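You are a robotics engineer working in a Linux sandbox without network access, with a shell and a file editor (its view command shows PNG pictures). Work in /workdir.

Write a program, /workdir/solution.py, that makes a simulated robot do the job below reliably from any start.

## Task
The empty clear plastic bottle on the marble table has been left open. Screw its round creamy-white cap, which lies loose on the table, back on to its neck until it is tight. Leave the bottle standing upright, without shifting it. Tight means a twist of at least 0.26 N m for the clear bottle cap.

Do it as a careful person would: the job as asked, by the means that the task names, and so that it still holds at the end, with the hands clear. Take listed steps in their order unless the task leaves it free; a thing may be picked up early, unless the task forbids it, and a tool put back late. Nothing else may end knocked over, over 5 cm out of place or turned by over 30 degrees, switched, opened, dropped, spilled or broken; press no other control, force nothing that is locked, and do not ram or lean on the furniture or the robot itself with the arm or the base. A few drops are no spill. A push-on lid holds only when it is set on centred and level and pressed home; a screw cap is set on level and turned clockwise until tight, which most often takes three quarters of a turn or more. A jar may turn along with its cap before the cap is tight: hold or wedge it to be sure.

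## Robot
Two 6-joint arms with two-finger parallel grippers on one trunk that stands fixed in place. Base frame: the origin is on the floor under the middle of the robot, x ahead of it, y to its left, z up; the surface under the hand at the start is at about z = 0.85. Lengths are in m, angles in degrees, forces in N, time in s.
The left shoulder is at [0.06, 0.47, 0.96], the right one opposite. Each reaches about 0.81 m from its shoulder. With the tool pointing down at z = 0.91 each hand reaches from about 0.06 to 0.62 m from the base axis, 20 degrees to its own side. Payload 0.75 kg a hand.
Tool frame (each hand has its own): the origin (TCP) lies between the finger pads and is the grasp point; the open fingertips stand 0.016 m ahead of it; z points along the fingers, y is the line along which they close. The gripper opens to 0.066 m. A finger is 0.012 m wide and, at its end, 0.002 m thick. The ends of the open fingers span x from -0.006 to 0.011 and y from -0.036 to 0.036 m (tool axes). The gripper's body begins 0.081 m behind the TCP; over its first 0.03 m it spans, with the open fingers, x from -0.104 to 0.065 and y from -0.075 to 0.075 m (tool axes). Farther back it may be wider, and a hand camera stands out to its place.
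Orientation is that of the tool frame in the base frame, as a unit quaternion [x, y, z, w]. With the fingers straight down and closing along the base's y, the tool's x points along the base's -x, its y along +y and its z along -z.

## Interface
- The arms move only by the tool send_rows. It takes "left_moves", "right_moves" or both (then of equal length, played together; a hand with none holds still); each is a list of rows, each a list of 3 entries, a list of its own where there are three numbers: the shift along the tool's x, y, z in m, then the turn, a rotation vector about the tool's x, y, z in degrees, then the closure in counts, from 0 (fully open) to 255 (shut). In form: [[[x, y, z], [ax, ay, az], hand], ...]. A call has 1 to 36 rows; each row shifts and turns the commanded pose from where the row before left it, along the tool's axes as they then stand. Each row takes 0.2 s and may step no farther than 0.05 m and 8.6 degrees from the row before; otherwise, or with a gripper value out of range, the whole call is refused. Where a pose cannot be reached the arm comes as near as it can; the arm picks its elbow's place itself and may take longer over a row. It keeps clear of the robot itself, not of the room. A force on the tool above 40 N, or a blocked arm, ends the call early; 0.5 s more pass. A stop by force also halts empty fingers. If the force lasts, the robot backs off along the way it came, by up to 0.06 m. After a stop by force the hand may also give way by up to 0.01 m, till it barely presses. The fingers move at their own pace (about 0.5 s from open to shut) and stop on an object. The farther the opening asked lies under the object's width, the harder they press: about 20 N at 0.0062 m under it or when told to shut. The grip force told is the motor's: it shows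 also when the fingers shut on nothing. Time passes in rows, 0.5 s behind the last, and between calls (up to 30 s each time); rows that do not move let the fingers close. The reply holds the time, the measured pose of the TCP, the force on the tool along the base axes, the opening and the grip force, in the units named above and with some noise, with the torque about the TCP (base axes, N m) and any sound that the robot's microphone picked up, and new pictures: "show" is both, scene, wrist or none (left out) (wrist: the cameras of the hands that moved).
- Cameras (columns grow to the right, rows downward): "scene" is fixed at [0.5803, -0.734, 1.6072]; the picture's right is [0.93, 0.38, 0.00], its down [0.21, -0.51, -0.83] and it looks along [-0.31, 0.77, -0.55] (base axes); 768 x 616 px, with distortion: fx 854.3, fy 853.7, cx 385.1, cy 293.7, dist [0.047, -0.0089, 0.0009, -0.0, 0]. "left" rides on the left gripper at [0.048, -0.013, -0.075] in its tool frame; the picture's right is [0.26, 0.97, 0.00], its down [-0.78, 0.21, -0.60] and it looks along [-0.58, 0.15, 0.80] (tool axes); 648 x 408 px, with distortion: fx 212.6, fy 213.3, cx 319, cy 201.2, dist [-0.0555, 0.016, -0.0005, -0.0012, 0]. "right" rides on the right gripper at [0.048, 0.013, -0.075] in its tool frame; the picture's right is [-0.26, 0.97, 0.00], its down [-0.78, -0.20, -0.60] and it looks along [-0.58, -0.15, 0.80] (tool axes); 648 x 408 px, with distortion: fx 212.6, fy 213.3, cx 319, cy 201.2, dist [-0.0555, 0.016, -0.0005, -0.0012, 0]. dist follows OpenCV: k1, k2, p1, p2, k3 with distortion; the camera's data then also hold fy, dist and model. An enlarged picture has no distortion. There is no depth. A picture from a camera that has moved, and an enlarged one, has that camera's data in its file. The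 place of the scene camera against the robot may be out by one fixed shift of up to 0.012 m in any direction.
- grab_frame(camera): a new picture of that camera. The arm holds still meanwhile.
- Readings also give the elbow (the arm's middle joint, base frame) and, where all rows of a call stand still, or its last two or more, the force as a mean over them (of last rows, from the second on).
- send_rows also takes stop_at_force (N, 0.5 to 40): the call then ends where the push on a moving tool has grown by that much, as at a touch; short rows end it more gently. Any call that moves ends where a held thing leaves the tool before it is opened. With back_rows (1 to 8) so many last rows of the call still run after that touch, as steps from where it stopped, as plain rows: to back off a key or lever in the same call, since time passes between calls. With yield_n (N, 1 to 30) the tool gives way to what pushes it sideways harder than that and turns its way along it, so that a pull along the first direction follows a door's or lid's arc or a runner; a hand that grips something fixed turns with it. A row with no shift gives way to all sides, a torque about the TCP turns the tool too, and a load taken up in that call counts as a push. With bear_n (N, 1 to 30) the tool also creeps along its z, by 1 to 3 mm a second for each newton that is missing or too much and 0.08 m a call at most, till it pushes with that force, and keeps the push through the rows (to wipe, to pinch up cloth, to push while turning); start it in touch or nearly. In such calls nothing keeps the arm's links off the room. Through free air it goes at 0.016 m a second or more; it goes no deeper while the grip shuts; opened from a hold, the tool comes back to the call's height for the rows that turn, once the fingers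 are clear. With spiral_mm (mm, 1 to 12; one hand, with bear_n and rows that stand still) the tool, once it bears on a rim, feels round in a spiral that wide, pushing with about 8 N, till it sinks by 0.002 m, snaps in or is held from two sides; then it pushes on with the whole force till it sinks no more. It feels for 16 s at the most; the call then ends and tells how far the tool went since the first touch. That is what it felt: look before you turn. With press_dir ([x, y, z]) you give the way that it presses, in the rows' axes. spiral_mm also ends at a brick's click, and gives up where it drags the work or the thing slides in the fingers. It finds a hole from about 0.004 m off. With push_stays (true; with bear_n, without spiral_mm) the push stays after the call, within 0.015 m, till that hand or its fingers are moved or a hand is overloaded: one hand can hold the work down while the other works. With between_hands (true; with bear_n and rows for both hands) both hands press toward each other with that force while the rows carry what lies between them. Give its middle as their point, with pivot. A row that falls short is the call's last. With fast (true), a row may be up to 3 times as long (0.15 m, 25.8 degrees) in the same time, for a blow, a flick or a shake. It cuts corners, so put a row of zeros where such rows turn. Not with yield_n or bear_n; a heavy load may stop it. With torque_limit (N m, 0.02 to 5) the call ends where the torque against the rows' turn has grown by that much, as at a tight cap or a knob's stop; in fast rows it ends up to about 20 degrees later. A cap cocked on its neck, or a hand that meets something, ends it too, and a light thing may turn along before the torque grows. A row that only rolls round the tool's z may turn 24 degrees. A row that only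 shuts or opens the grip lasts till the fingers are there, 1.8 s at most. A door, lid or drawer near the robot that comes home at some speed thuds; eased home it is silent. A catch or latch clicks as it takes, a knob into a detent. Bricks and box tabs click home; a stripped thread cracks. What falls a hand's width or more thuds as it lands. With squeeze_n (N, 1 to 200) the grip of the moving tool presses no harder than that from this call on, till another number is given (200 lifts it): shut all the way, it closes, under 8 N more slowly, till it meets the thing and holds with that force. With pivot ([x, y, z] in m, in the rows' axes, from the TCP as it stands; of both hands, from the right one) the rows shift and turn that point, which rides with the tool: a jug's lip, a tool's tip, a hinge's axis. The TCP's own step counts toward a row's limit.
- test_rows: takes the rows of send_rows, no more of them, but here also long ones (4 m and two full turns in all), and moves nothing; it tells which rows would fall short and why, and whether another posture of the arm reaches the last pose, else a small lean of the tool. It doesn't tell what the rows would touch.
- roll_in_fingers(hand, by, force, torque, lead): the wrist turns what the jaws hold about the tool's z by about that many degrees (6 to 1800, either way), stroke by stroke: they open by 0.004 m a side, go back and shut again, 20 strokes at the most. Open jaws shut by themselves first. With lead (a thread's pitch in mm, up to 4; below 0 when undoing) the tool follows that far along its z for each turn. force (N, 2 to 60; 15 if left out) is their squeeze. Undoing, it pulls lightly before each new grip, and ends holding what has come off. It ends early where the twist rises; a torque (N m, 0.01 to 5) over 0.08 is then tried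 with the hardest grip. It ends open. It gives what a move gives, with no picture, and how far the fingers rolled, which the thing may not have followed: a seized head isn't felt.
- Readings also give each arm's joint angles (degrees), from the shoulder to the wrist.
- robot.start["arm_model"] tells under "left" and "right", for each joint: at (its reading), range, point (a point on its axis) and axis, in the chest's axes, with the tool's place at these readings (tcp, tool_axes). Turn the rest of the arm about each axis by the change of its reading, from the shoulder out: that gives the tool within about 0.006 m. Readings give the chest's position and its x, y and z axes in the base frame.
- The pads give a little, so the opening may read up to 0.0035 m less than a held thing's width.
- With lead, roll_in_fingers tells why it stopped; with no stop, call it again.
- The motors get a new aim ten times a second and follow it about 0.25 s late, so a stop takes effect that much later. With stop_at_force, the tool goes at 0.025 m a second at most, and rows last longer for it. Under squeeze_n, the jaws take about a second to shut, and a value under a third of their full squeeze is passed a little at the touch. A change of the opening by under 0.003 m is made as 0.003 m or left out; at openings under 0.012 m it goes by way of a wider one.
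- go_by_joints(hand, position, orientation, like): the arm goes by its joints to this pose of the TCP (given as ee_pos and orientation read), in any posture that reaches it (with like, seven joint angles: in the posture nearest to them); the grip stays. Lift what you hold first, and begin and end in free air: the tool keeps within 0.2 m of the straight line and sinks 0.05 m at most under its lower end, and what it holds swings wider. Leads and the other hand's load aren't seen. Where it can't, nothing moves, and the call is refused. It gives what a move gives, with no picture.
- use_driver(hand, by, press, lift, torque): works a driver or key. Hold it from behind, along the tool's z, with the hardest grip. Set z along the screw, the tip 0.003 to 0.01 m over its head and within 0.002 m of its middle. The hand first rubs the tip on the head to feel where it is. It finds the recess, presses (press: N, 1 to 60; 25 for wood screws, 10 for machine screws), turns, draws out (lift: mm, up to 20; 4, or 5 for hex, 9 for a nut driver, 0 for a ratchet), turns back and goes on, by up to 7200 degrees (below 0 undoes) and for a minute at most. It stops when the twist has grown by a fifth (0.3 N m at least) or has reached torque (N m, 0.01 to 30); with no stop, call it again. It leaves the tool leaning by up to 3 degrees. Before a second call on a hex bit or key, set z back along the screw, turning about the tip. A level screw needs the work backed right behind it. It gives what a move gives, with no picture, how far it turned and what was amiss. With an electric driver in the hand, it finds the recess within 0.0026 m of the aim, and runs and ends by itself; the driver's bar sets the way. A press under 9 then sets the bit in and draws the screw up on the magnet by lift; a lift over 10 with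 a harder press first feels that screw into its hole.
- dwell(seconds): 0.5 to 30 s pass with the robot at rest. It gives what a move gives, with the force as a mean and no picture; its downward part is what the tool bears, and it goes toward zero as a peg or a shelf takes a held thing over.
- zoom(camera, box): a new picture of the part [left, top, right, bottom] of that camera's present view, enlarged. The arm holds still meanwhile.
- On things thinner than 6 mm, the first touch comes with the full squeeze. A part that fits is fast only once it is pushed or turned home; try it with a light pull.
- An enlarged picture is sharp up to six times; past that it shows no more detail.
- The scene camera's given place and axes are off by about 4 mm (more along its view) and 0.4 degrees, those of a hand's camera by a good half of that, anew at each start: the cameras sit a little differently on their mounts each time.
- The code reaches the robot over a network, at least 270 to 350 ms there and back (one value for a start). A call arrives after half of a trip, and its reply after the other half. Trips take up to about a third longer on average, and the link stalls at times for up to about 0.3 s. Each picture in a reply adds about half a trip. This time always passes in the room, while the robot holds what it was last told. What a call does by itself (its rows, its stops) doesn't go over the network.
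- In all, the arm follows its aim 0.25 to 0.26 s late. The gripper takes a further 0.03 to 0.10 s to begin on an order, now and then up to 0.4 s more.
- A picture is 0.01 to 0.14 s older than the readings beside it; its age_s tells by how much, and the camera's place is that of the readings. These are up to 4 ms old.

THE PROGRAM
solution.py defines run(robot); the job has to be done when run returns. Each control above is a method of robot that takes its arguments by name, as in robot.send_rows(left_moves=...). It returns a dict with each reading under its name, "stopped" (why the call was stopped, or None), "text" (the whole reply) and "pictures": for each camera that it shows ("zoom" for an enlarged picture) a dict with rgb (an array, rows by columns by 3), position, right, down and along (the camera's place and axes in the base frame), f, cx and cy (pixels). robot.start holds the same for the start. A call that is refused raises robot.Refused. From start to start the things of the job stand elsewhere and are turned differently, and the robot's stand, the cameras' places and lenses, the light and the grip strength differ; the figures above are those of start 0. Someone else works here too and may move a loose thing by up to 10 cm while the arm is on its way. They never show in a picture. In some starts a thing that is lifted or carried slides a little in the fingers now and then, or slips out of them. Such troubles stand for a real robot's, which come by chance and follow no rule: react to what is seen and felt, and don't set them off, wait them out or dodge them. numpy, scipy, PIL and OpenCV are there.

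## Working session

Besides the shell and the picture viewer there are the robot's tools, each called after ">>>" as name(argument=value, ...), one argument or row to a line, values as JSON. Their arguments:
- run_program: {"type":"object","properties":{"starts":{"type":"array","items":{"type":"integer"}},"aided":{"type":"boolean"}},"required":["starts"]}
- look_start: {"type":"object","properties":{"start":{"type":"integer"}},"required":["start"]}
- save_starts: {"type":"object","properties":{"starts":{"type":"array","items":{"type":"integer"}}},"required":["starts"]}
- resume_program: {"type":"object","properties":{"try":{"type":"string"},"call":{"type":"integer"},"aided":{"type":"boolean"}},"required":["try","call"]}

Start 0 reads:
time_s: 0.0
left_ee_pos: [0.2809, 0.2163, 1.1385]
left_orientation: [0.001, 1.0, 0.004, -0.002]
left_contact_force: [0.7, -0.1, 0.7]
left_wrist_torque: [-0.03, -0.04, -0.03]
left_width: 0.0661
left_grip_force: 0.1
left_joint angles: [49.0, -2.2, 0.0, 77.4, 0.0, 105.4, 48.8]
left_elbow: [0.0919, 0.4339, 1.2621]
right_ee_pos: [0.2885, -0.0273, 1.0665]
right_orientation: [0.0, 1.0, -0.006, -0.004]
right_contact_force: [1.0, -0.1, -0.7]
right_wrist_torque: [-0.03, -0.01, -0.01]
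right_width: 0.0661
right_grip_force: 0.0
right_joint angles: [62.7, 33.3, 0.0, 39.5, 0.1, 108.0, 62.6]
right_elbow: [0.158, -0.2791, 1.1778]
chest position: [-0.0, -0.0003, 0.96]
chest axes: [[1.0, -0.0002, 0.0], [0.0002, 1.0, 0.0], [0.0, 0.0, 1.0]]
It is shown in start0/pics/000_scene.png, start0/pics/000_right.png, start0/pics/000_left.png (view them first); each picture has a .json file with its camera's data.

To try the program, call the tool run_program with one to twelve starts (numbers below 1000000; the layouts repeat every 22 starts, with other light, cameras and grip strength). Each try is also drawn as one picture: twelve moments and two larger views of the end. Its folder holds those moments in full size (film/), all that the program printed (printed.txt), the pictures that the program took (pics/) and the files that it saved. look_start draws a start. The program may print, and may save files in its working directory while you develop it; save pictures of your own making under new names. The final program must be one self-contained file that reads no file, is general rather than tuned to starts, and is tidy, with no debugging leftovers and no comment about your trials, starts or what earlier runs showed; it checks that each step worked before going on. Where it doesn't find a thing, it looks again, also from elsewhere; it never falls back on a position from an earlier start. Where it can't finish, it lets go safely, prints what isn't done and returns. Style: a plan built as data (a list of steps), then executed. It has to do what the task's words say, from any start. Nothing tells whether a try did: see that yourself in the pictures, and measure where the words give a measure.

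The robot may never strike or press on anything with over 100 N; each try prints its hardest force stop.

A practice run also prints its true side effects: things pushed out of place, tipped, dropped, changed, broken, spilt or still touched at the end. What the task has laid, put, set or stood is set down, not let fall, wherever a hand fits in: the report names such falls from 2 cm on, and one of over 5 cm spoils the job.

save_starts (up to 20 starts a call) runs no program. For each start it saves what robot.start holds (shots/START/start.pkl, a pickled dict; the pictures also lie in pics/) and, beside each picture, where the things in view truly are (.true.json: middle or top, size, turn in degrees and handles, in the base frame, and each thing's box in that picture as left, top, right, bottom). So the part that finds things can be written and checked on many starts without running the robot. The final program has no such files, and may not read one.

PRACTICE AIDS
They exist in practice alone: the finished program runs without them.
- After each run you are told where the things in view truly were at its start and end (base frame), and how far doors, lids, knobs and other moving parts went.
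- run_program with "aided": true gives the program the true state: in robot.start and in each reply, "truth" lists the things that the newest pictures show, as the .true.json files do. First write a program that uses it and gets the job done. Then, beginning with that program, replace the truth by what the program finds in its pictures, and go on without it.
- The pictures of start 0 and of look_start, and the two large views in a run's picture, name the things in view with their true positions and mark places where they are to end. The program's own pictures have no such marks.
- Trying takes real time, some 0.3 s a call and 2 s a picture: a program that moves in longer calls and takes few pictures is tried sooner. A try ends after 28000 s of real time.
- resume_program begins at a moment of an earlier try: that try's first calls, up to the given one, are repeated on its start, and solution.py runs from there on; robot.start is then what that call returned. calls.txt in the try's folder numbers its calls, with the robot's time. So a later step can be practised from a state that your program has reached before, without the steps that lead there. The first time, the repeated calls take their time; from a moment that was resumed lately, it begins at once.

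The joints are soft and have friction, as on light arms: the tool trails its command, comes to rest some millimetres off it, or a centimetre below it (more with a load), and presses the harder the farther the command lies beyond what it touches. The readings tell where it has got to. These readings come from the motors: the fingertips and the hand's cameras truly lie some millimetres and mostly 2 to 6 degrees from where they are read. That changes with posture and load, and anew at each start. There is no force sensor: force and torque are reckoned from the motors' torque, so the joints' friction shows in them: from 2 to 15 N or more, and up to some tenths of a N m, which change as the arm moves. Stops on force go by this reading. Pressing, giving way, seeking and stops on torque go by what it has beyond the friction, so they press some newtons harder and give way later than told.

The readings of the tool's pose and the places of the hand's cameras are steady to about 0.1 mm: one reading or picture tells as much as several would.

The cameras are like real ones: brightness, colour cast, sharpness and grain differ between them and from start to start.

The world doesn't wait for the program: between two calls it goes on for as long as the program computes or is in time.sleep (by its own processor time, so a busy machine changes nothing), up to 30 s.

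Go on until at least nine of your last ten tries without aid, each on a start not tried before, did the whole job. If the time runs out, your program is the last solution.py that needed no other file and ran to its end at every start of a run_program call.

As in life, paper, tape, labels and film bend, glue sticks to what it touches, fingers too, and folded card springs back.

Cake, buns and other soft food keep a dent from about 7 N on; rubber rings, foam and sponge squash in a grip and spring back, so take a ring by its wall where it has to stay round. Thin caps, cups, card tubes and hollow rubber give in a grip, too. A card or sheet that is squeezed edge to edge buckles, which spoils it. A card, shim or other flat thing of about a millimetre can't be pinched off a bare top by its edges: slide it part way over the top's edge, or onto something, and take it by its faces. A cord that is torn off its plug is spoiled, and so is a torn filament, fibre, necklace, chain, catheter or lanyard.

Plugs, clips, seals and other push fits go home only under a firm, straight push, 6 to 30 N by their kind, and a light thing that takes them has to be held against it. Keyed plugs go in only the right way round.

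```bash
cd /workdir; ls -laR . | head -50; cat start0/pics/*.json; nproc; free -g; python3 -c "import cv2, scipy, numpy; print(cv2.__version__, scipy.__version__, numpy.__version__)"
```

```text
.:
total 16
drwxr-xr-x  4 agent agent 4096 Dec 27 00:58 .
drwxr-xr-x 22 root  root  4096 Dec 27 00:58 ..
drwxr-xr-x  2 agent agent 4096 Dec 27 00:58 pics
drwxr-xr-x  3 agent agent 4096 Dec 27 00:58 start0

./pics:
total 8
drwxr-xr-x 2 agent agent 4096 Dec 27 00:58 .
drwxr-xr-x 4 agent agent 4096 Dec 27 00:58 ..

./start0:
total 12
drwxr-xr-x 3 agent agent 4096 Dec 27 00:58 .
drwxr-xr-x 4 agent agent 4096 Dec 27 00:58 ..
drwxr-xr-x 2 agent agent 4096 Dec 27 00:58 pics

./start0/pics:
total 1268
drwxr-xr-x 2 agent agent   4096 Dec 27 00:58 .
drwxr-xr-x 3 agent agent   4096 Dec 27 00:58 ..
-rw-r--r-- 1 agent agent    274 Jan  1  1970 000_left.json
-rw-r--r-- 1 agent agent 353816 Jan  1  1970 000_left.png
-rw-r--r-- 1 agent agent    280 Jan  1  1970 000_right.json
-rw-r--r-- 1 agent agent 400834 Jan  1  1970 000_right.png
-rw-r--r-- 1 agent agent    271 Jan  1  1970 000_scene.json
-rw-r--r-- 1 agent agent 516312 Jan  1  1970 000_scene.png
{"position": [0.2337, 0.2029, 1.214], "right": [-0.2547, 0.967, 0.0097], "down": [0.7794, 0.1993, 0.594], "along": [0.5725, 0.1588, -0.8044], "f": 212.6, "cx": 319.0, "cy": 201.2, "fy": 213.3, "dist": [-0.0555, 0.016, -0.0005, -0.0012, 0], "model": "radial", "age_s": 0.041}{"position": [0.2417, -0.0137, 1.1418], "right": [0.2549, 0.9669, -0.0143], "down": [0.7803, -0.1969, 0.5936], "along": [0.5712, -0.1624, -0.8046], "f": 212.6, "cx": 319.0, "cy": 201.2, "fy": 213.3, "dist": [-0.0555, 0.016, -0.0005, -0.0012, 0], "model": "radial", "age_s": 0.022}{"position": [0.5803, -0.734, 1.6072], "right": [0.9258, 0.378, 0.0], "down": [0.2095, -0.5131, -0.8323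], "along": [-0.3147, 0.7706, -0.5543], "f": 854.3, "cx": 385.1, "cy": 293.7, "fy": 853.7, "dist": [0.047, -0.0089, 0.0009, -0.0, 0], "model": "radial", "age_s": 0.077}2
               total        used        free      shared  buff/cache   available
Mem:               3           0           3           0           0           3
Swap:              0           0           0
4.12.0 1.16.1 2.3.5
```

View /workdir/start0/pics/000_scene.png

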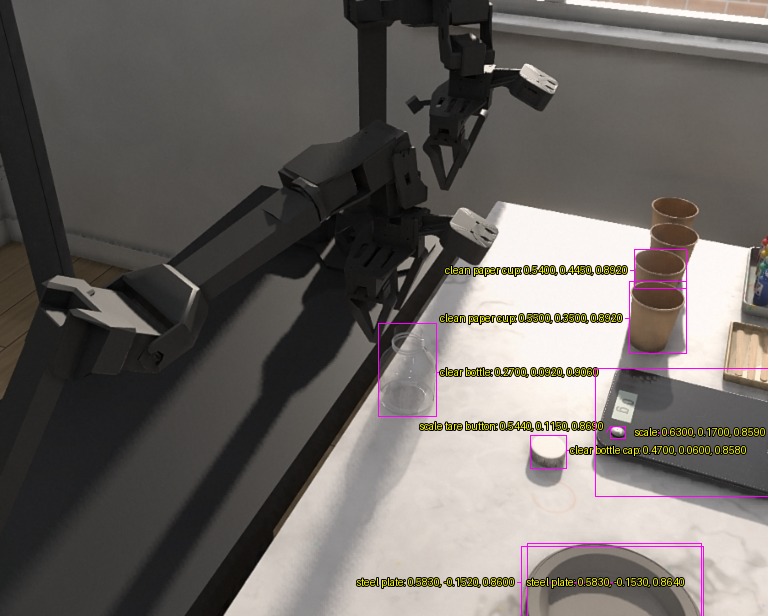

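View /workdir/start0/pics/000_right.png

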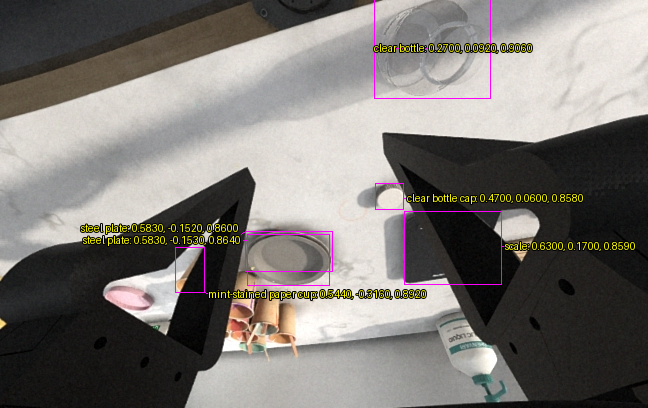

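View /workdir/start0/pics/000_left.png

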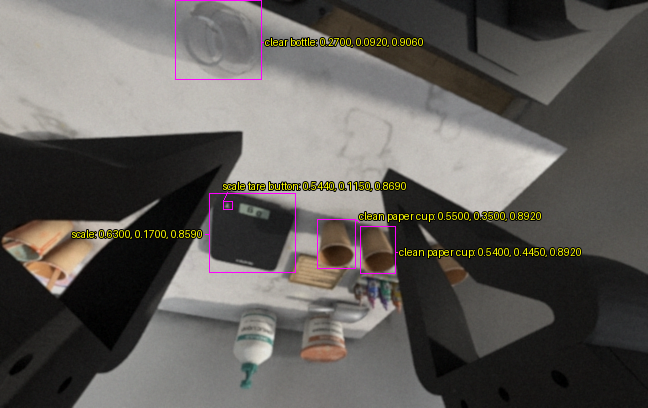

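>>> save_starts(
  starts=[0,1,2,3,4,5,6,7,8,9,10,11,12,13,14,15,16,17,18,19],
)

```text
shots/0: start.pkl, pics/000_scene.true.json, pics/000_right.true.json, pics/000_left.true.json
shots/1: start.pkl, pics/000_scene.true.json, pics/000_right.true.json, pics/000_left.true.json
shots/2: start.pkl, pics/000_scene.true.json, pics/000_right.true.json, pics/000_left.true.json
shots/3: start.pkl, pics/000_scene.true.json, pics/000_right.true.json, pics/000_left.true.json
shots/4: start.pkl, pics/000_scene.true.json, pics/000_right.true.json, pics/000_left.true.json
shots/5: start.pkl, pics/000_scene.true.json, pics/000_right.true.json, pics/000_left.true.json
shots/6: start.pkl, pics/000_scene.true.json, pics/000_right.true.json, pics/000_left.true.json
shots/7: start.pkl, pics/000_scene.true.json, pics/000_right.true.json, pics/000_left.true.json
shots/8: start.pkl, pics/000_scene.true.json, pics/000_right.true.json, pics/000_left.true.json
shots/9: start.pkl, pics/000_scene.true.json, pics/000_right.true.json, pics/000_left.true.json
shots/10: start.pkl, pics/000_scene.true.json, pics/000_right.true.json, pics/000_left.true.json
shots/11: start.pkl, pics/000_scene.true.json, pics/000_right.true.json, pics/000_left.true.json
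shots/12: start.pkl, pics/000_scene.true.json, pics/000_right.true.json, pics/000_left.true.json
shots/13: start.pkl, pics/000_scene.true.json, pics/000_right.true.json, pics/000_left.true.json
shots/14: start.pkl, pics/000_scene.true.json, pics/000_right.true.json, pics/000_left.true.json
shots/15: start.pkl, pics/000_scene.true.json, pics/000_right.true.json, pics/000_left.true.json
shots/16: start.pkl, pics/000_scene.true.json, pics/000_right.true.json, pics/000_left.true.json
shots/17: start.pkl, pics/000_scene.true.json, pics/000_right.true.json, pics/000_left.true.json
shots/18: start.pkl, pics/000_scene.true.json, pics/000_right.true.json, pics/000_left.true.json
shots/19: start.pkl, pics/000_scene.true.json, pics/000_right.true.json, pics/000_left.true.json
```

>>> save_starts(
  starts=[20,21,22,23,24,25,26,27,28,29,30,31,32,33,34,35,36,37,38,39],
)

```text
shots/20: start.pkl, pics/000_scene.true.json, pics/000_right.true.json, pics/000_left.true.json
shots/21: start.pkl, pics/000_scene.true.json, pics/000_right.true.json, pics/000_left.true.json
shots/22: start.pkl, pics/000_scene.true.json, pics/000_right.true.json, pics/000_left.true.json
shots/23: start.pkl, pics/000_scene.true.json, pics/000_right.true.json, pics/000_left.true.json
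shots/24: start.pkl, pics/000_scene.true.json, pics/000_right.true.json, pics/000_left.true.json
shots/25: start.pkl, pics/000_scene.true.json, pics/000_right.true.json, pics/000_left.true.json
shots/26: start.pkl, pics/000_scene.true.json, pics/000_right.true.json, pics/000_left.true.json
shots/27: start.pkl, pics/000_scene.true.json, pics/000_right.true.json, pics/000_left.true.json
shots/28: start.pkl, pics/000_scene.true.json, pics/000_right.true.json, pics/000_left.true.json
shots/29: start.pkl, pics/000_scene.true.json, pics/000_right.true.json, pics/000_left.true.json
shots/30: start.pkl, pics/000_scene.true.json, pics/000_right.true.json, pics/000_left.true.json
shots/31: start.pkl, pics/000_scene.true.json, pics/000_right.true.json, pics/000_left.true.json
shots/32: start.pkl, pics/000_scene.true.json, pics/000_right.true.json, pics/000_left.true.json
shots/33: start.pkl, pics/000_scene.true.json, pics/000_right.true.json, pics/000_left.true.json
shots/34: start.pkl, pics/000_scene.true.json, pics/000_right.true.json, pics/000_left.true.json
shots/35: start.pkl, pics/000_scene.true.json, pics/000_right.true.json, pics/000_left.true.json
shots/36: start.pkl, pics/000_scene.true.json, pics/000_right.true.json, pics/000_left.true.json
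shots/37: start.pkl, pics/000_scene.true.json, pics/000_right.true.json, pics/000_left.true.json
shots/38: start.pkl, pics/000_scene.true.json, pics/000_right.true.json, pics/000_left.true.json
shots/39: start.pkl, pics/000_scene.true.json, pics/000_right.true.json, pics/000_left.true.json
```

```bash
cd /workdir; ls shots/0 shots/0/pics; cat shots/0/pics/000_scene.true.json; echo; python3 -c "
import pickle,numpy as np
np.set_printoptions(precision=4,suppress=True)
d=pickle.load(open('shots/0/start.pkl','rb'))
def show(d,ind=0):
    for k,v in d.items():
        if isinstance(v,dict): print(' '*ind+str(k)); show(v,ind+2)
        elif isinstance(v,np.ndarray) and v.size>20: print(' '*ind+k,v.shape,v.dtype)
        else: print(' '*ind+str(k),repr(v))
show(d)
"
```

```text
shots/0:
pics
start.pkl

shots/0/pics:
000_left.json
000_left.png
000_left.true.json
000_right.json
000_right.png
000_right.true.json
000_scene.json
000_scene.png
000_scene.true.json
{"time_s": 0.0, "things": [{"name": "clear bottle", "centre": [0.27, 0.092, 0.906], "size": [0.074, 0.074, 0.112], "yaw": -170.0, "tilt": 0, "foot_top_z": [0.85, 0.962], "box": [378, 323, 436, 416]}, {"name": "clear bottle cap", "centre": [0.47, 0.06, 0.858], "size": [0.044, 0.043, 0.016], "yaw": -90.0, "tilt": 0, "foot_top_z": [0.85, 0.866], "box": [530, 435, 566, 468]}, {"name": "scale tare button", "centre": [0.544, 0.115, 0.869], "handles": [[0.544, 0.115, 0.871]], "moves": "slides", "axis": [0.0, 0.0, -1.0], "now": -0.0, "shut_open": [0.0, 0.002], "box": [610, 426, 625, 438]}, {"name": "steel plate", "centre": [0.583, -0.153, 0.864], "size": [0.17, 0.168, 0.021], "yaw": -90.0, "tilt": 0, "foot_top_z": [0.853, 0.874], "box": [527, 543, 701, 621]}, {"name": "steel plate", "centre": [0.583, -0.152, 0.86], "size": [0.178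, 0.178, 0.019], "yaw": -90.0, "tilt": 0, "foot_top_z": [0.85, 0.869], "box": [521, 546, 703, 621]}, {"name": "clean paper cup", "centre": [0.55, 0.35, 0.892], "size": [0.075, 0.073, 0.083], "yaw": -80.0, "tilt": 0, "foot_top_z": [0.85, 0.933], "box": [629, 281, 686, 353]}, {"name": "clean paper cup", "centre": [0.54, 0.445, 0.892], "size": [0.075, 0.073, 0.083], "yaw": -125.0, "tilt": 0, "foot_top_z": [0.85, 0.933], "box": [634, 249, 686, 288]}, {"name": "mint-stained paper cup", "centre": [0.544, -0.316, 0.892], "size": [0.075, 0.075, 0.083], "yaw": -90.0, "tilt": 0, "foot_top_z": [0.85, 0.933]}, {"name": "scale", "centre": [0.63, 0.17, 0.859], "size": [0.17, 0.22, 0.018], "yaw": -90.0, "tilt": 0, "foot_top_z": [0.85, 0.868], "box": [595, 368, 790, 496]}]}
stopped None
text 'time_s: 0.0\nleft_ee_pos: [0.2809, 0.2163, 1.1385]\nleft_orientation: [0.001, 1.0, 0.004, -0.002]\nleft_contact_force: [0.7, -0.1, 0.7]\nleft_wrist_torque: [-0.03, -0.04, -0.03]\nleft_width: 0.0661\nleft_grip_force: 0.1\nleft_joint angles: [49.0, -2.2, 0.0, 77.4, 0.0, 105.4, 48.8]\nleft_elbow: [0.0919, 0.4339, 1.2621]\nright_ee_pos: [0.2885, -0.0273, 1.0665]\nright_orientation: [0.0, 1.0, -0.006, -0.004]\nright_contact_force: [1.0, -0.1, -0.7]\nright_wrist_torque: [-0.03, -0.01, -0.01]\nright_width: 0.0661\nright_grip_force: 0.0\nright_joint angles: [62.7, 33.3, 0.0, 39.5, 0.1, 108.0, 62.6]\nright_elbow: [0.158, -0.2791, 1.1778]\nchest position: [-0.0, -0.0003, 0.96]\nchest axes: [[1.0, -0.0002, 0.0], [0.0002, 1.0, 0.0], [0.0, 0.0, 1.0]]'
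time_s 0.0
left_ee_pos [0.2809, 0.2163, 1.1385]
left_orientation [0.001, 1.0, 0.004, -0.002]
left_contact_force [0.7, -0.1, 0.7]
left_wrist_torque [-0.03, -0.04, -0.03]
left_width 0.0661
left_grip_force 0.1
left_joint angles [49.0, -2.2, 0.0, 77.4, 0.0, 105.4, 48.8]
left_elbow [0.0919, 0.4339, 1.2621]
right_ee_pos [0.2885, -0.0273, 1.0665]
right_orientation [0.0, 1.0, -0.006, -0.004]
right_contact_force [1.0, -0.1, -0.7]
right_wrist_torque [-0.03, -0.01, -0.01]
right_width 0.0661
right_grip_force 0.0
right_joint angles [62.7, 33.3, 0.0, 39.5, 0.1, 108.0, 62.6]
right_elbow [0.158, -0.2791, 1.1778]
chest position [-0.0, -0.0003, 0.96]
chest axes [[1.0, -0.0002, 0.0], [0.0002, 1.0, 0.0], [0.0, 0.0, 1.0]]
pictures
  scene
    position array([ 0.5803, -0.734 ,  1.6072])
    right array([0.9258, 0.378 , 0.    ])
    down array([ 0.2095, -0.5131, -0.8323])
    along array([-0.3147,  0.7706, -0.5543])
    f 854.3
    cx 385.1
    cy 293.7
    fy 853.7
    dist array([ 0.047 , -0.0089,  0.0009, -0.    ,  0.    ])
    model 'radial'
    age_s 0.077
    rgb (616, 768, 3) uint8
  right
    position array([ 0.2417, -0.0137,  1.1418])
    right array([ 0.2549,  0.9669, -0.0143])
    down array([ 0.7803, -0.1969,  0.5936])
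    along array([ 0.5712, -0.1624, -0.8046])
    f 212.6
    cx 319.0
    cy 201.2
    fy 213.3
    dist array([-0.0555,  0.016 , -0.0005, -0.0012,  0.    ])
    model 'radial'
    age_s 0.022
    rgb (408, 648, 3) uint8
  left
    position array([0.2337, 0.2029, 1.214 ])
    right array([-0.2547,  0.967 ,  0.0097])
    down array([0.7794, 0.1993, 0.594 ])
    along array([ 0.5725,  0.1588, -0.8044])
    f 212.6
    cx 319.0
    cy 201.2
    fy 213.3
    dist array([-0.0555,  0.016 , -0.0005, -0.0012,  0.    ])
    model 'radial'
    age_s 0.041
    rgb (408, 648, 3) uint8
arm_model
  left
    at [48.98, -2.16, 0.0, 77.41, -0.03, 105.35, 48.84]
    range [[-175.0, 175.0], [-104.0, 70.0], [0.0, 0.0], [2.0, 178.0], [-175.0, 175.0], [-105.0, 126.0], [-175.0, 175.0]]
    point [[0.06, 0.47, -0.048], [0.06, 0.47, 0.0], [0.06, 0.47, 0.0], [0.0916, 0.4336, 0.302], [0.2186, 0.2877, 0.353], [0.282, 0.2148, 0.3784], [0.2814, 0.2156, 0.2737]]
    axis [[0.0, 0.0, -1.0], [0.7545, 0.6564, 0.0], [0.0, 0.0, 0.0], [0.7545, 0.6564, 0.0], [-0.6347, 0.7296, -0.2547], [0.7544, 0.6564, 0.0004], [0.0065, -0.0082, 0.9999]]
    slides [False, False, False, False, False, False, False]
    tcp [0.2808, 0.2164, 0.1787]
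    tool_axes [[-1.0, 0.0014, 0.0058], [0.0014, 1.0, 0.0082], [-0.0057, 0.0082, -1.0]]
  right
    at [62.68, 33.33, 0.0, 39.53, 0.09, 108.0, 62.61]
    range [[-175.0, 175.0], [-104.0, 70.0], [0.0, 0.0], [2.0, 178.0], [-175.0, 175.0], [-105.0, 126.0], [-175.0, 175.0]]
    point [[0.06, -0.47, -0.0481], [0.06, -0.47, 0.0], [0.06, -0.47, 0.0], [0.1585, -0.2793, 0.2179], [0.2462, -0.1095, 0.2768], [0.2901, -0.0246, 0.3063], [0.2892, -0.026, 0.2016]]
    axis [[0.0, 0.0, 1.0], [-0.8885, 0.4589, 0.0], [0.0, 0.0, 0.0], [-0.8885, 0.4589, 0.0], [0.4386, 0.849, 0.2946], [-0.8887, 0.4585, 0.0015], [-0.0083, -0.0128, -0.9999]]
    slides [False, False, False, False, False, False, False]
    tcp [0.2885, -0.0272, 0.1066]
    tool_axes [[-1.0, -0.0009, 0.0075], [-0.001, 0.9999, -0.0128], [-0.0075, -0.0128, -0.9999]]
```

```bash
cd /workdir; python3 -c "
import json,pickle,numpy as np
for s in range(40):
    T={}
    for c in ['scene','left','right']:
        t=json.load(open(f'shots/{s}/pics/000_{c}.true.json'))
        t=t if isinstance(t,list) else t.get('things',t)
        for o in t:
            T.setdefault(o['name'],[o,[]])[1].append(c)
    d=pickle.load(open(f'shots/{s}/start.pkl','rb'))
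    print(s,[(k,{a:b for a,b in v[0].items() if a not in('name','box')},v[1]) for k,v in T.items() if 'clear' in k], d['pictures']['scene']['position'])
"
```

```text
0 [('clear bottle', {'centre': [0.27, 0.092, 0.906], 'size': [0.074, 0.074, 0.112], 'yaw': -170.0, 'tilt': 0, 'foot_top_z': [0.85, 0.962]}, ['scene', 'left', 'right']), ('clear bottle cap', {'centre': [0.47, 0.06, 0.858], 'size': [0.044, 0.043, 0.016], 'yaw': -90.0, 'tilt': 0, 'foot_top_z': [0.85, 0.866]}, ['scene', 'left', 'right'])] [ 0.5803 -0.734   1.6072]
1 [('clear bottle', {'centre': [0.268, -0.018, 0.906], 'size': [0.074, 0.074, 0.112], 'yaw': -8.0, 'tilt': 0, 'foot_top_z': [0.85, 0.962]}, ['scene', 'left', 'right']), ('clear bottle cap', {'centre': [0.47, -0.04, 0.858], 'size': [0.044, 0.043, 0.016], 'yaw': -90.0, 'tilt': 0, 'foot_top_z': [0.85, 0.866]}, ['scene', 'left', 'right'])] [0.9685 0.5018 1.6275]
2 [('clear bottle', {'centre': [0.288, -0.084, 0.906], 'size': [0.074, 0.074, 0.112], 'yaw': -102.0, 'tilt': 0, 'foot_top_z': [0.85, 0.962]}, ['scene', 'left', 'right']), ('clear bottle cap', {'centre': [0.47, 0.06, 0.858], 'size': [0.044, 0.043, 0.016], 'yaw': -90.0, 'tilt': 0, 'foot_top_z': [0.85, 0.866]}, ['scene', 'left', 'right'])] [ 0.181 -0.015  1.775]
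3 [('clear bottle', {'centre': [0.425, -0.131, 0.906], 'size': [0.074, 0.074, 0.112], 'yaw': 148.0, 'tilt': 0, 'foot_top_z': [0.85, 0.962]}, ['scene', 'left', 'right']), ('clear bottle cap', {'centre': [0.52, -0.04, 0.858], 'size': [0.044, 0.043, 0.016], 'yaw': -90.0, 'tilt': 0, 'foot_top_z': [0.85, 0.866]}, ['scene', 'left', 'right'])] [ 0.4289 -0.1945  1.7081]
4 [('clear bottle', {'centre': [0.365, 0.073, 0.906], 'size': [0.074, 0.074, 0.112], 'yaw': 77.0, 'tilt': 0, 'foot_top_z': [0.85, 0.962]}, ['scene', 'left', 'right']), ('clear bottle cap', {'centre': [0.47, 0.06, 0.858], 'size': [0.044, 0.043, 0.016], 'yaw': -90.0, 'tilt': 0, 'foot_top_z': [0.85, 0.866]}, ['scene', 'left', 'right'])] [0.1631 0.0113 1.7033]
5 [('clear bottle', {'centre': [0.354, -0.072, 0.906], 'size': [0.074, 0.074, 0.112], 'yaw': 2.0, 'tilt': 0, 'foot_top_z': [0.85, 0.962]}, ['scene', 'left', 'right']), ('clear bottle cap', {'centre': [0.47, -0.04, 0.858], 'size': [0.044, 0.043, 0.016], 'yaw': -90.0, 'tilt': 0, 'foot_top_z': [0.85, 0.866]}, ['scene', 'left', 'right'])] [ 0.6333 -1.1839  1.8288]
6 [('clear bottle', {'centre': [0.372, 0.06, 0.906], 'size': [0.074, 0.074, 0.112], 'yaw': -43.0, 'tilt': 0, 'foot_top_z': [0.85, 0.962]}, ['scene', 'left', 'right']), ('clear bottle cap', {'centre': [0.52, 0.01, 0.858], 'size': [0.044, 0.043, 0.016], 'yaw': -90.0, 'tilt': 0, 'foot_top_z': [0.85, 0.866]}, ['scene', 'left', 'right'])] [0.5892 0.0919 1.6813]
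7 [('clear bottle', {'centre': [0.313, -0.14, 0.906], 'size': [0.074, 0.074, 0.112], 'yaw': -13.0, 'tilt': 0, 'foot_top_z': [0.85, 0.962]}, ['scene', 'left', 'right']), ('clear bottle cap', {'centre': [0.52, -0.04, 0.858], 'size': [0.044, 0.043, 0.016], 'yaw': -90.0, 'tilt': 0, 'foot_top_z': [0.85, 0.866]}, ['scene', 'left', 'right'])] [ 0.1079 -0.0753  1.7384]
8 [('clear bottle', {'centre': [0.251, -0.014, 0.906], 'size': [0.074, 0.074, 0.112], 'yaw': -170.0, 'tilt': 0, 'foot_top_z': [0.85, 0.962]}, ['scene', 'left', 'right']), ('clear bottle cap', {'centre': [0.47, 0.01, 0.858], 'size': [0.044, 0.043, 0.016], 'yaw': -90.0, 'tilt': 0, 'foot_top_z': [0.85, 0.866]}, ['scene', 'left', 'right'])] [0.1004 0.0792 1.75  ]
9 [('clear bottle', {'centre': [0.281, -0.053, 0.906], 'size': [0.074, 0.074, 0.112], 'yaw': 28.0, 'tilt': 0, 'foot_top_z': [0.85, 0.962]}, ['scene', 'left', 'right']), ('clear bottle cap', {'centre': [0.47, 0.06, 0.858], 'size': [0.044, 0.043, 0.016], 'yaw': -90.0, 'tilt': 0, 'foot_top_z': [0.85, 0.866]}, ['scene', 'left', 'right'])] [ 0.3893 -0.0792  1.7573]
10 [('clear bottle', {'centre': [0.357, 0.051, 0.906], 'size': [0.074, 0.074, 0.112], 'yaw': 88.0, 'tilt': 0, 'foot_top_z': [0.85, 0.962]}, ['scene', 'left', 'right']), ('clear bottle cap', {'centre': [0.47, 0.01, 0.858], 'size': [0.044, 0.043, 0.016], 'yaw': -90.0, 'tilt': 0, 'foot_top_z': [0.85, 0.866]}, ['scene', 'left', 'right'])] [ 0.9868 -0.5272  1.5599]
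11 [('clear bottle', {'centre': [0.354, -0.112, 0.906], 'size': [0.074, 0.074, 0.112], 'yaw': -106.0, 'tilt': 0, 'foot_top_z': [0.85, 0.962]}, ['scene', 'left', 'right']), ('clear bottle cap', {'centre': [0.47, -0.04, 0.858], 'size': [0.044, 0.043, 0.016], 'yaw': -90.0, 'tilt': 0, 'foot_top_z': [0.85, 0.866]}, ['scene', 'left', 'right'])] [0.1872 0.017  1.7129]
12 [('clear bottle', {'centre': [0.287, 0.007, 0.906], 'size': [0.074, 0.074, 0.112], 'yaw': -57.0, 'tilt': 0, 'foot_top_z': [0.85, 0.962]}, ['scene', 'left', 'right']), ('clear bottle cap', {'centre': [0.47, 0.06, 0.858], 'size': [0.044, 0.043, 0.016], 'yaw': -90.0, 'tilt': 0, 'foot_top_z': [0.85, 0.866]}, ['scene', 'left', 'right'])] [0.1066 0.0211 1.7382]
13 [('clear bottle', {'centre': [0.336, 0.031, 0.906], 'size': [0.074, 0.074, 0.112], 'yaw': -7.0, 'tilt': 0, 'foot_top_z': [0.85, 0.962]}, ['scene', 'left', 'right']), ('clear bottle cap', {'centre': [0.52, 0.01, 0.858], 'size': [0.044, 0.043, 0.016], 'yaw': -90.0, 'tilt': 0, 'foot_top_z': [0.85, 0.866]}, ['scene', 'left', 'right'])] [0.4788 0.1078 1.7279]
14 [('clear bottle', {'centre': [0.326, -0.063, 0.906], 'size': [0.074, 0.074, 0.112], 'yaw': 173.0, 'tilt': 0, 'foot_top_z': [0.85, 0.962]}, ['scene', 'left', 'right']), ('clear bottle cap', {'centre': [0.52, 0.01, 0.858], 'size': [0.044, 0.043, 0.016], 'yaw': -90.0, 'tilt': 0, 'foot_top_z': [0.85, 0.866]}, ['scene', 'left', 'right'])] [-0.366   0.9571  1.8794]
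15 [('clear bottle', {'centre': [0.306, -0.032, 0.906], 'size': [0.074, 0.074, 0.112], 'yaw': 92.0, 'tilt': 0, 'foot_top_z': [0.85, 0.962]}, ['scene', 'left', 'right']), ('clear bottle cap', {'centre': [0.47, 0.01, 0.858], 'size': [0.044, 0.043, 0.016], 'yaw': -90.0, 'tilt': 0, 'foot_top_z': [0.85, 0.866]}, ['scene', 'left', 'right'])] [ 0.0348 -1.6086  2.125 ]
16 [('clear bottle', {'centre': [0.402, -0.127, 0.906], 'size': [0.074, 0.074, 0.112], 'yaw': 113.0, 'tilt': 0, 'foot_top_z': [0.85, 0.962]}, ['scene', 'left', 'right']), ('clear bottle cap', {'centre': [0.47, 0.01, 0.858], 'size': [0.044, 0.043, 0.016], 'yaw': -90.0, 'tilt': 0, 'foot_top_z': [0.85, 0.866]}, ['scene', 'left', 'right'])] [ 0.3435 -0.0136  1.7197]
17 [('clear bottle', {'centre': [0.338, -0.158, 0.906], 'size': [0.074, 0.074, 0.112], 'yaw': 126.0, 'tilt': 0, 'foot_top_z': [0.85, 0.962]}, ['scene', 'left', 'right']), ('clear bottle cap', {'centre': [0.52, -0.04, 0.858], 'size': [0.044, 0.043, 0.016], 'yaw': -90.0, 'tilt': 0, 'foot_top_z': [0.85, 0.866]}, ['scene', 'left', 'right'])] [0.4246 0.4728 1.4276]
18 [('clear bottle', {'centre': [0.402, -0.084, 0.906], 'size': [0.074, 0.074, 0.112], 'yaw': 37.0, 'tilt': 0, 'foot_top_z': [0.85, 0.962]}, ['scene', 'left', 'right']), ('clear bottle cap', {'centre': [0.47, 0.06, 0.858], 'size': [0.044, 0.043, 0.016], 'yaw': -90.0, 'tilt': 0, 'foot_top_z': [0.85, 0.866]}, ['scene', 'left', 'right'])] [ 0.2634 -0.0475  1.7314]
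19 [('clear bottle', {'centre': [0.302, 0.01, 0.906], 'size': [0.074, 0.074, 0.112], 'yaw': 41.0, 'tilt': 0, 'foot_top_z': [0.85, 0.962]}, ['scene', 'left', 'right']), ('clear bottle cap', {'centre': [0.47, 0.01, 0.858], 'size': [0.044, 0.043, 0.016], 'yaw': -90.0, 'tilt': 0, 'foot_top_z': [0.85, 0.866]}, ['scene', 'left', 'right'])] [0.4987 0.1087 1.6956]
20 [('clear bottle', {'centre': [0.395, 0.004, 0.906], 'size': [0.074, 0.074, 0.112], 'yaw': 99.0, 'tilt': 0, 'foot_top_z': [0.85, 0.962]}, ['scene', 'left', 'right']), ('clear bottle cap', {'centre': [0.47, 0.11, 0.858], 'size': [0.044, 0.043, 0.016], 'yaw': -90.0, 'tilt': 0, 'foot_top_z': [0.85, 0.866]}, ['scene', 'left', 'right'])] [ 0.2469 -1.4993  2.155 ]
21 [('clear bottle', {'centre': [0.412, -0.172, 0.906], 'size': [0.074, 0.074, 0.112], 'yaw': 129.0, 'tilt': 0, 'foot_top_z': [0.85, 0.962]}, ['scene', 'left', 'right']), ('clear bottle cap', {'centre': [0.52, -0.04, 0.858], 'size': [0.044, 0.043, 0.016], 'yaw': -90.0, 'tilt': 0, 'foot_top_z': [0.85, 0.866]}, ['scene', 'left', 'right'])] [-0.1354 -0.4113  1.3821]
22 [('clear bottle', {'centre': [0.27, 0.092, 0.906], 'size': [0.074, 0.074, 0.112], 'yaw': -170.0, 'tilt': 0, 'foot_top_z': [0.85, 0.962]}, ['scene', 'left', 'right']), ('clear bottle cap', {'centre': [0.47, 0.06, 0.858], 'size': [0.044, 0.043, 0.016], 'yaw': -90.0, 'tilt': 0, 'foot_top_z': [0.85, 0.866]}, ['scene', 'left', 'right'])] [-0.2118  0.5044  1.3972]
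23 [('clear bottle', {'centre': [0.268, -0.018, 0.906], 'size': [0.074, 0.074, 0.112], 'yaw': -8.0, 'tilt': 0, 'foot_top_z': [0.85, 0.962]}, ['scene', 'left', 'right']), ('clear bottle cap', {'centre': [0.47, -0.04, 0.858], 'size': [0.044, 0.043, 0.016], 'yaw': -90.0, 'tilt': 0, 'foot_top_z': [0.85, 0.866]}, ['scene', 'left', 'right'])] [ 0.1465 -0.1931  1.7369]
24 [('clear bottle', {'centre': [0.288, -0.084, 0.906], 'size': [0.074, 0.074, 0.112], 'yaw': -102.0, 'tilt': 0, 'foot_top_z': [0.85, 0.962]}, ['scene', 'left', 'right']), ('clear bottle cap', {'centre': [0.47, 0.06, 0.858], 'size': [0.044, 0.043, 0.016], 'yaw': -90.0, 'tilt': 0, 'foot_top_z': [0.85, 0.866]}, ['scene', 'left', 'right'])] [0.2293 0.106  1.7552]
25 [('clear bottle', {'centre': [0.425, -0.131, 0.906], 'size': [0.074, 0.074, 0.112], 'yaw': 148.0, 'tilt': 0, 'foot_top_z': [0.85, 0.962]}, ['scene', 'left', 'right']), ('clear bottle cap', {'centre': [0.52, -0.04, 0.858], 'size': [0.044, 0.043, 0.016], 'yaw': -90.0, 'tilt': 0, 'foot_top_z': [0.85, 0.866]}, ['scene', 'left', 'right'])] [ 0.5433 -0.2735  1.6954]
26 [('clear bottle', {'centre': [0.365, 0.073, 0.906], 'size': [0.074, 0.074, 0.112], 'yaw': 77.0, 'tilt': 0, 'foot_top_z': [0.85, 0.962]}, ['scene', 'left', 'right']), ('clear bottle cap', {'centre': [0.47, 0.06, 0.858], 'size': [0.044, 0.043, 0.016], 'yaw': -90.0, 'tilt': 0, 'foot_top_z': [0.85, 0.866]}, ['scene', 'left', 'right'])] [ 0.3128 -1.4673  2.1447]
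27 [('clear bottle', {'centre': [0.354, -0.072, 0.906], 'size': [0.074, 0.074, 0.112], 'yaw': 2.0, 'tilt': 0, 'foot_top_z': [0.85, 0.962]}, ['scene', 'left', 'right']), ('clear bottle cap', {'centre': [0.47, -0.04, 0.858], 'size': [0.044, 0.043, 0.016], 'yaw': -90.0, 'tilt': 0, 'foot_top_z': [0.85, 0.866]}, ['scene', 'left', 'right'])] [ 0.2035 -0.9242  1.5972]
28 [('clear bottle', {'centre': [0.372, 0.06, 0.906], 'size': [0.074, 0.074, 0.112], 'yaw': -43.0, 'tilt': 0, 'foot_top_z': [0.85, 0.962]}, ['scene', 'left', 'right']), ('clear bottle cap', {'centre': [0.52, 0.01, 0.858], 'size': [0.044, 0.043, 0.016], 'yaw': -90.0, 'tilt': 0, 'foot_top_z': [0.85, 0.866]}, ['scene', 'left', 'right'])] [0.5281 0.0159 1.7053]
29 [('clear bottle', {'centre': [0.313, -0.14, 0.906], 'size': [0.074, 0.074, 0.112], 'yaw': -13.0, 'tilt': 0, 'foot_top_z': [0.85, 0.962]}, ['scene', 'left', 'right']), ('clear bottle cap', {'centre': [0.52, -0.04, 0.858], 'size': [0.044, 0.043, 0.016], 'yaw': -90.0, 'tilt': 0, 'foot_top_z': [0.85, 0.866]}, ['scene', 'left', 'right'])] [-0.4394 -0.5969  1.6461]
30 [('clear bottle', {'centre': [0.251, -0.014, 0.906], 'size': [0.074, 0.074, 0.112], 'yaw': -170.0, 'tilt': 0, 'foot_top_z': [0.85, 0.962]}, ['scene', 'left', 'right']), ('clear bottle cap', {'centre': [0.47, 0.01, 0.858], 'size': [0.044, 0.043, 0.016], 'yaw': -90.0, 'tilt': 0, 'foot_top_z': [0.85, 0.866]}, ['scene', 'left', 'right'])] [ 0.8529 -0.0453  1.4004]
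31 [('clear bottle', {'centre': [0.281, -0.053, 0.906], 'size': [0.074, 0.074, 0.112], 'yaw': 28.0, 'tilt': 0, 'foot_top_z': [0.85, 0.962]}, ['scene', 'left', 'right']), ('clear bottle cap', {'centre': [0.47, 0.06, 0.858], 'size': [0.044, 0.043, 0.016], 'yaw': -90.0, 'tilt': 0, 'foot_top_z': [0.85, 0.866]}, ['scene', 'left', 'right'])] [ 0.0986 -0.1813  1.7318]
32 [('clear bottle', {'centre': [0.357, 0.051, 0.906], 'size': [0.074, 0.074, 0.112], 'yaw': 88.0, 'tilt': 0, 'foot_top_z': [0.85, 0.962]}, ['scene', 'left', 'right']), ('clear bottle cap', {'centre': [0.47, 0.01, 0.858], 'size': [0.044, 0.043, 0.016], 'yaw': -90.0, 'tilt': 0, 'foot_top_z': [0.85, 0.866]}, ['scene', 'left', 'right'])] [ 0.3951 -0.0537  1.7122]
33 [('clear bottle', {'centre': [0.354, -0.112, 0.906], 'size': [0.074, 0.074, 0.112], 'yaw': -106.0, 'tilt': 0, 'foot_top_z': [0.85, 0.962]}, ['scene', 'left', 'right']), ('clear bottle cap', {'centre': [0.47, -0.04, 0.858], 'size': [0.044, 0.043, 0.016], 'yaw': -90.0, 'tilt': 0, 'foot_top_z': [0.85, 0.866]}, ['scene', 'left', 'right'])] [-0.2043 -0.3833  1.4023]
34 [('clear bottle', {'centre': [0.287, 0.007, 0.906], 'size': [0.074, 0.074, 0.112], 'yaw': -57.0, 'tilt': 0, 'foot_top_z': [0.85, 0.962]}, ['scene', 'left', 'right']), ('clear bottle cap', {'centre': [0.47, 0.06, 0.858], 'size': [0.044, 0.043, 0.016], 'yaw': -90.0, 'tilt': 0, 'foot_top_z': [0.85, 0.866]}, ['scene', 'left', 'right'])] [0.6868 0.4581 1.3944]
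35 [('clear bottle', {'centre': [0.336, 0.031, 0.906], 'size': [0.074, 0.074, 0.112], 'yaw': -7.0, 'tilt': 0, 'foot_top_z': [0.85, 0.962]}, ['scene', 'left', 'right']), ('clear bottle cap', {'centre': [0.52, 0.01, 0.858], 'size': [0.044, 0.043, 0.016], 'yaw': -90.0, 'tilt': 0, 'foot_top_z': [0.85, 0.866]}, ['scene', 'left', 'right'])] [0.3635 0.1107 1.7444]
36 [('clear bottle', {'centre': [0.326, -0.063, 0.906], 'size': [0.074, 0.074, 0.112], 'yaw': 173.0, 'tilt': 0, 'foot_top_z': [0.85, 0.962]}, ['scene', 'left', 'right']), ('clear bottle cap', {'centre': [0.52, 0.01, 0.858], 'size': [0.044, 0.043, 0.016], 'yaw': -90.0, 'tilt': 0, 'foot_top_z': [0.85, 0.866]}, ['scene', 'left', 'right'])] [ 0.4616 -0.1751  1.7376]
37 [('clear bottle', {'centre': [0.306, -0.032, 0.906], 'size': [0.074, 0.074, 0.112], 'yaw': 92.0, 'tilt': 0, 'foot_top_z': [0.85, 0.962]}, ['scene', 'left', 'right']), ('clear bottle cap', {'centre': [0.47, 0.01, 0.858], 'size': [0.044, 0.043, 0.016], 'yaw': -90.0, 'tilt': 0, 'foot_top_z': [0.85, 0.866]}, ['scene', 'left', 'right'])] [ 0.1311 -1.1865  1.8596]
38 [('clear bottle', {'centre': [0.402, -0.127, 0.906], 'size': [0.074, 0.074, 0.112], 'yaw': 113.0, 'tilt': 0, 'foot_top_z': [0.85, 0.962]}, ['scene', 'left', 'right']), ('clear bottle cap', {'centre': [0.47, 0.01, 0.858], 'size': [0.044, 0.043, 0.016], 'yaw': -90.0, 'tilt': 0, 'foot_top_z': [0.85, 0.866]}, ['scene', 'left', 'right'])] [ 0.5303 -0.9015  1.5339]
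39 [('clear bottle', {'centre': [0.338, -0.158, 0.906], 'size': [0.074, 0.074, 0.112], 'yaw': 126.0, 'tilt': 0, 'foot_top_z': [0.85, 0.962]}, ['scene', 'left', 'right']), ('clear bottle cap', {'centre': [0.52, -0.04, 0.858], 'size': [0.044, 0.043, 0.016], 'yaw': -90.0, 'tilt': 0, 'foot_top_z': [0.85, 0.866]}, ['scene', 'left', 'right'])] [ 0.1532 -0.1597  1.7424]
```

```bash
cd /workdir; mkdir -p dev view; cat > dev/mont.py <<'E'
import cv2, numpy as np, sys
def mont(ims, cols, size=None, labels=None):
    if size is None: size=(ims[0].shape[1],ims[0].shape[0])
    out=[]
    for i,im in enumerate(ims):
        im=cv2.resize(im,size,interpolation=cv2.INTER_AREA if size[0]<im.shape[1] else cv2.INTER_CUBIC).copy()
        if labels: cv2.putText(im,str(labels[i]),(3,16),0,0.55,(0,0,255),2)
        out.append(im)
    while len(out)%cols: out.append(np.zeros_like(out[0]))
    return np.vstack([np.hstack(out[i:i+cols]) for i in range(0,len(out),cols)])
E
python3 -c "
import sys; sys.path.insert(0,'dev')
from mont import *
cv2.imwrite('view/a.png',mont([cv2.imread(f'shots/{s}/pics/000_scene.png') for s in range(1,13)],4,(480,385),list(range(1,13))))
cv2.imwrite('view/b.png',mont([cv2.imread(f'shots/{s}/pics/000_scene.png') for s in range(13,25)],4,(480,385),list(range(13,25))))
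cv2.imwrite('view/c.png',mont([cv2.imread(f'shots/{s}/pics/000_right.png') for s in range(0,12)],3,None,list(range(0,12))))
"
```

```text
(no output)
```

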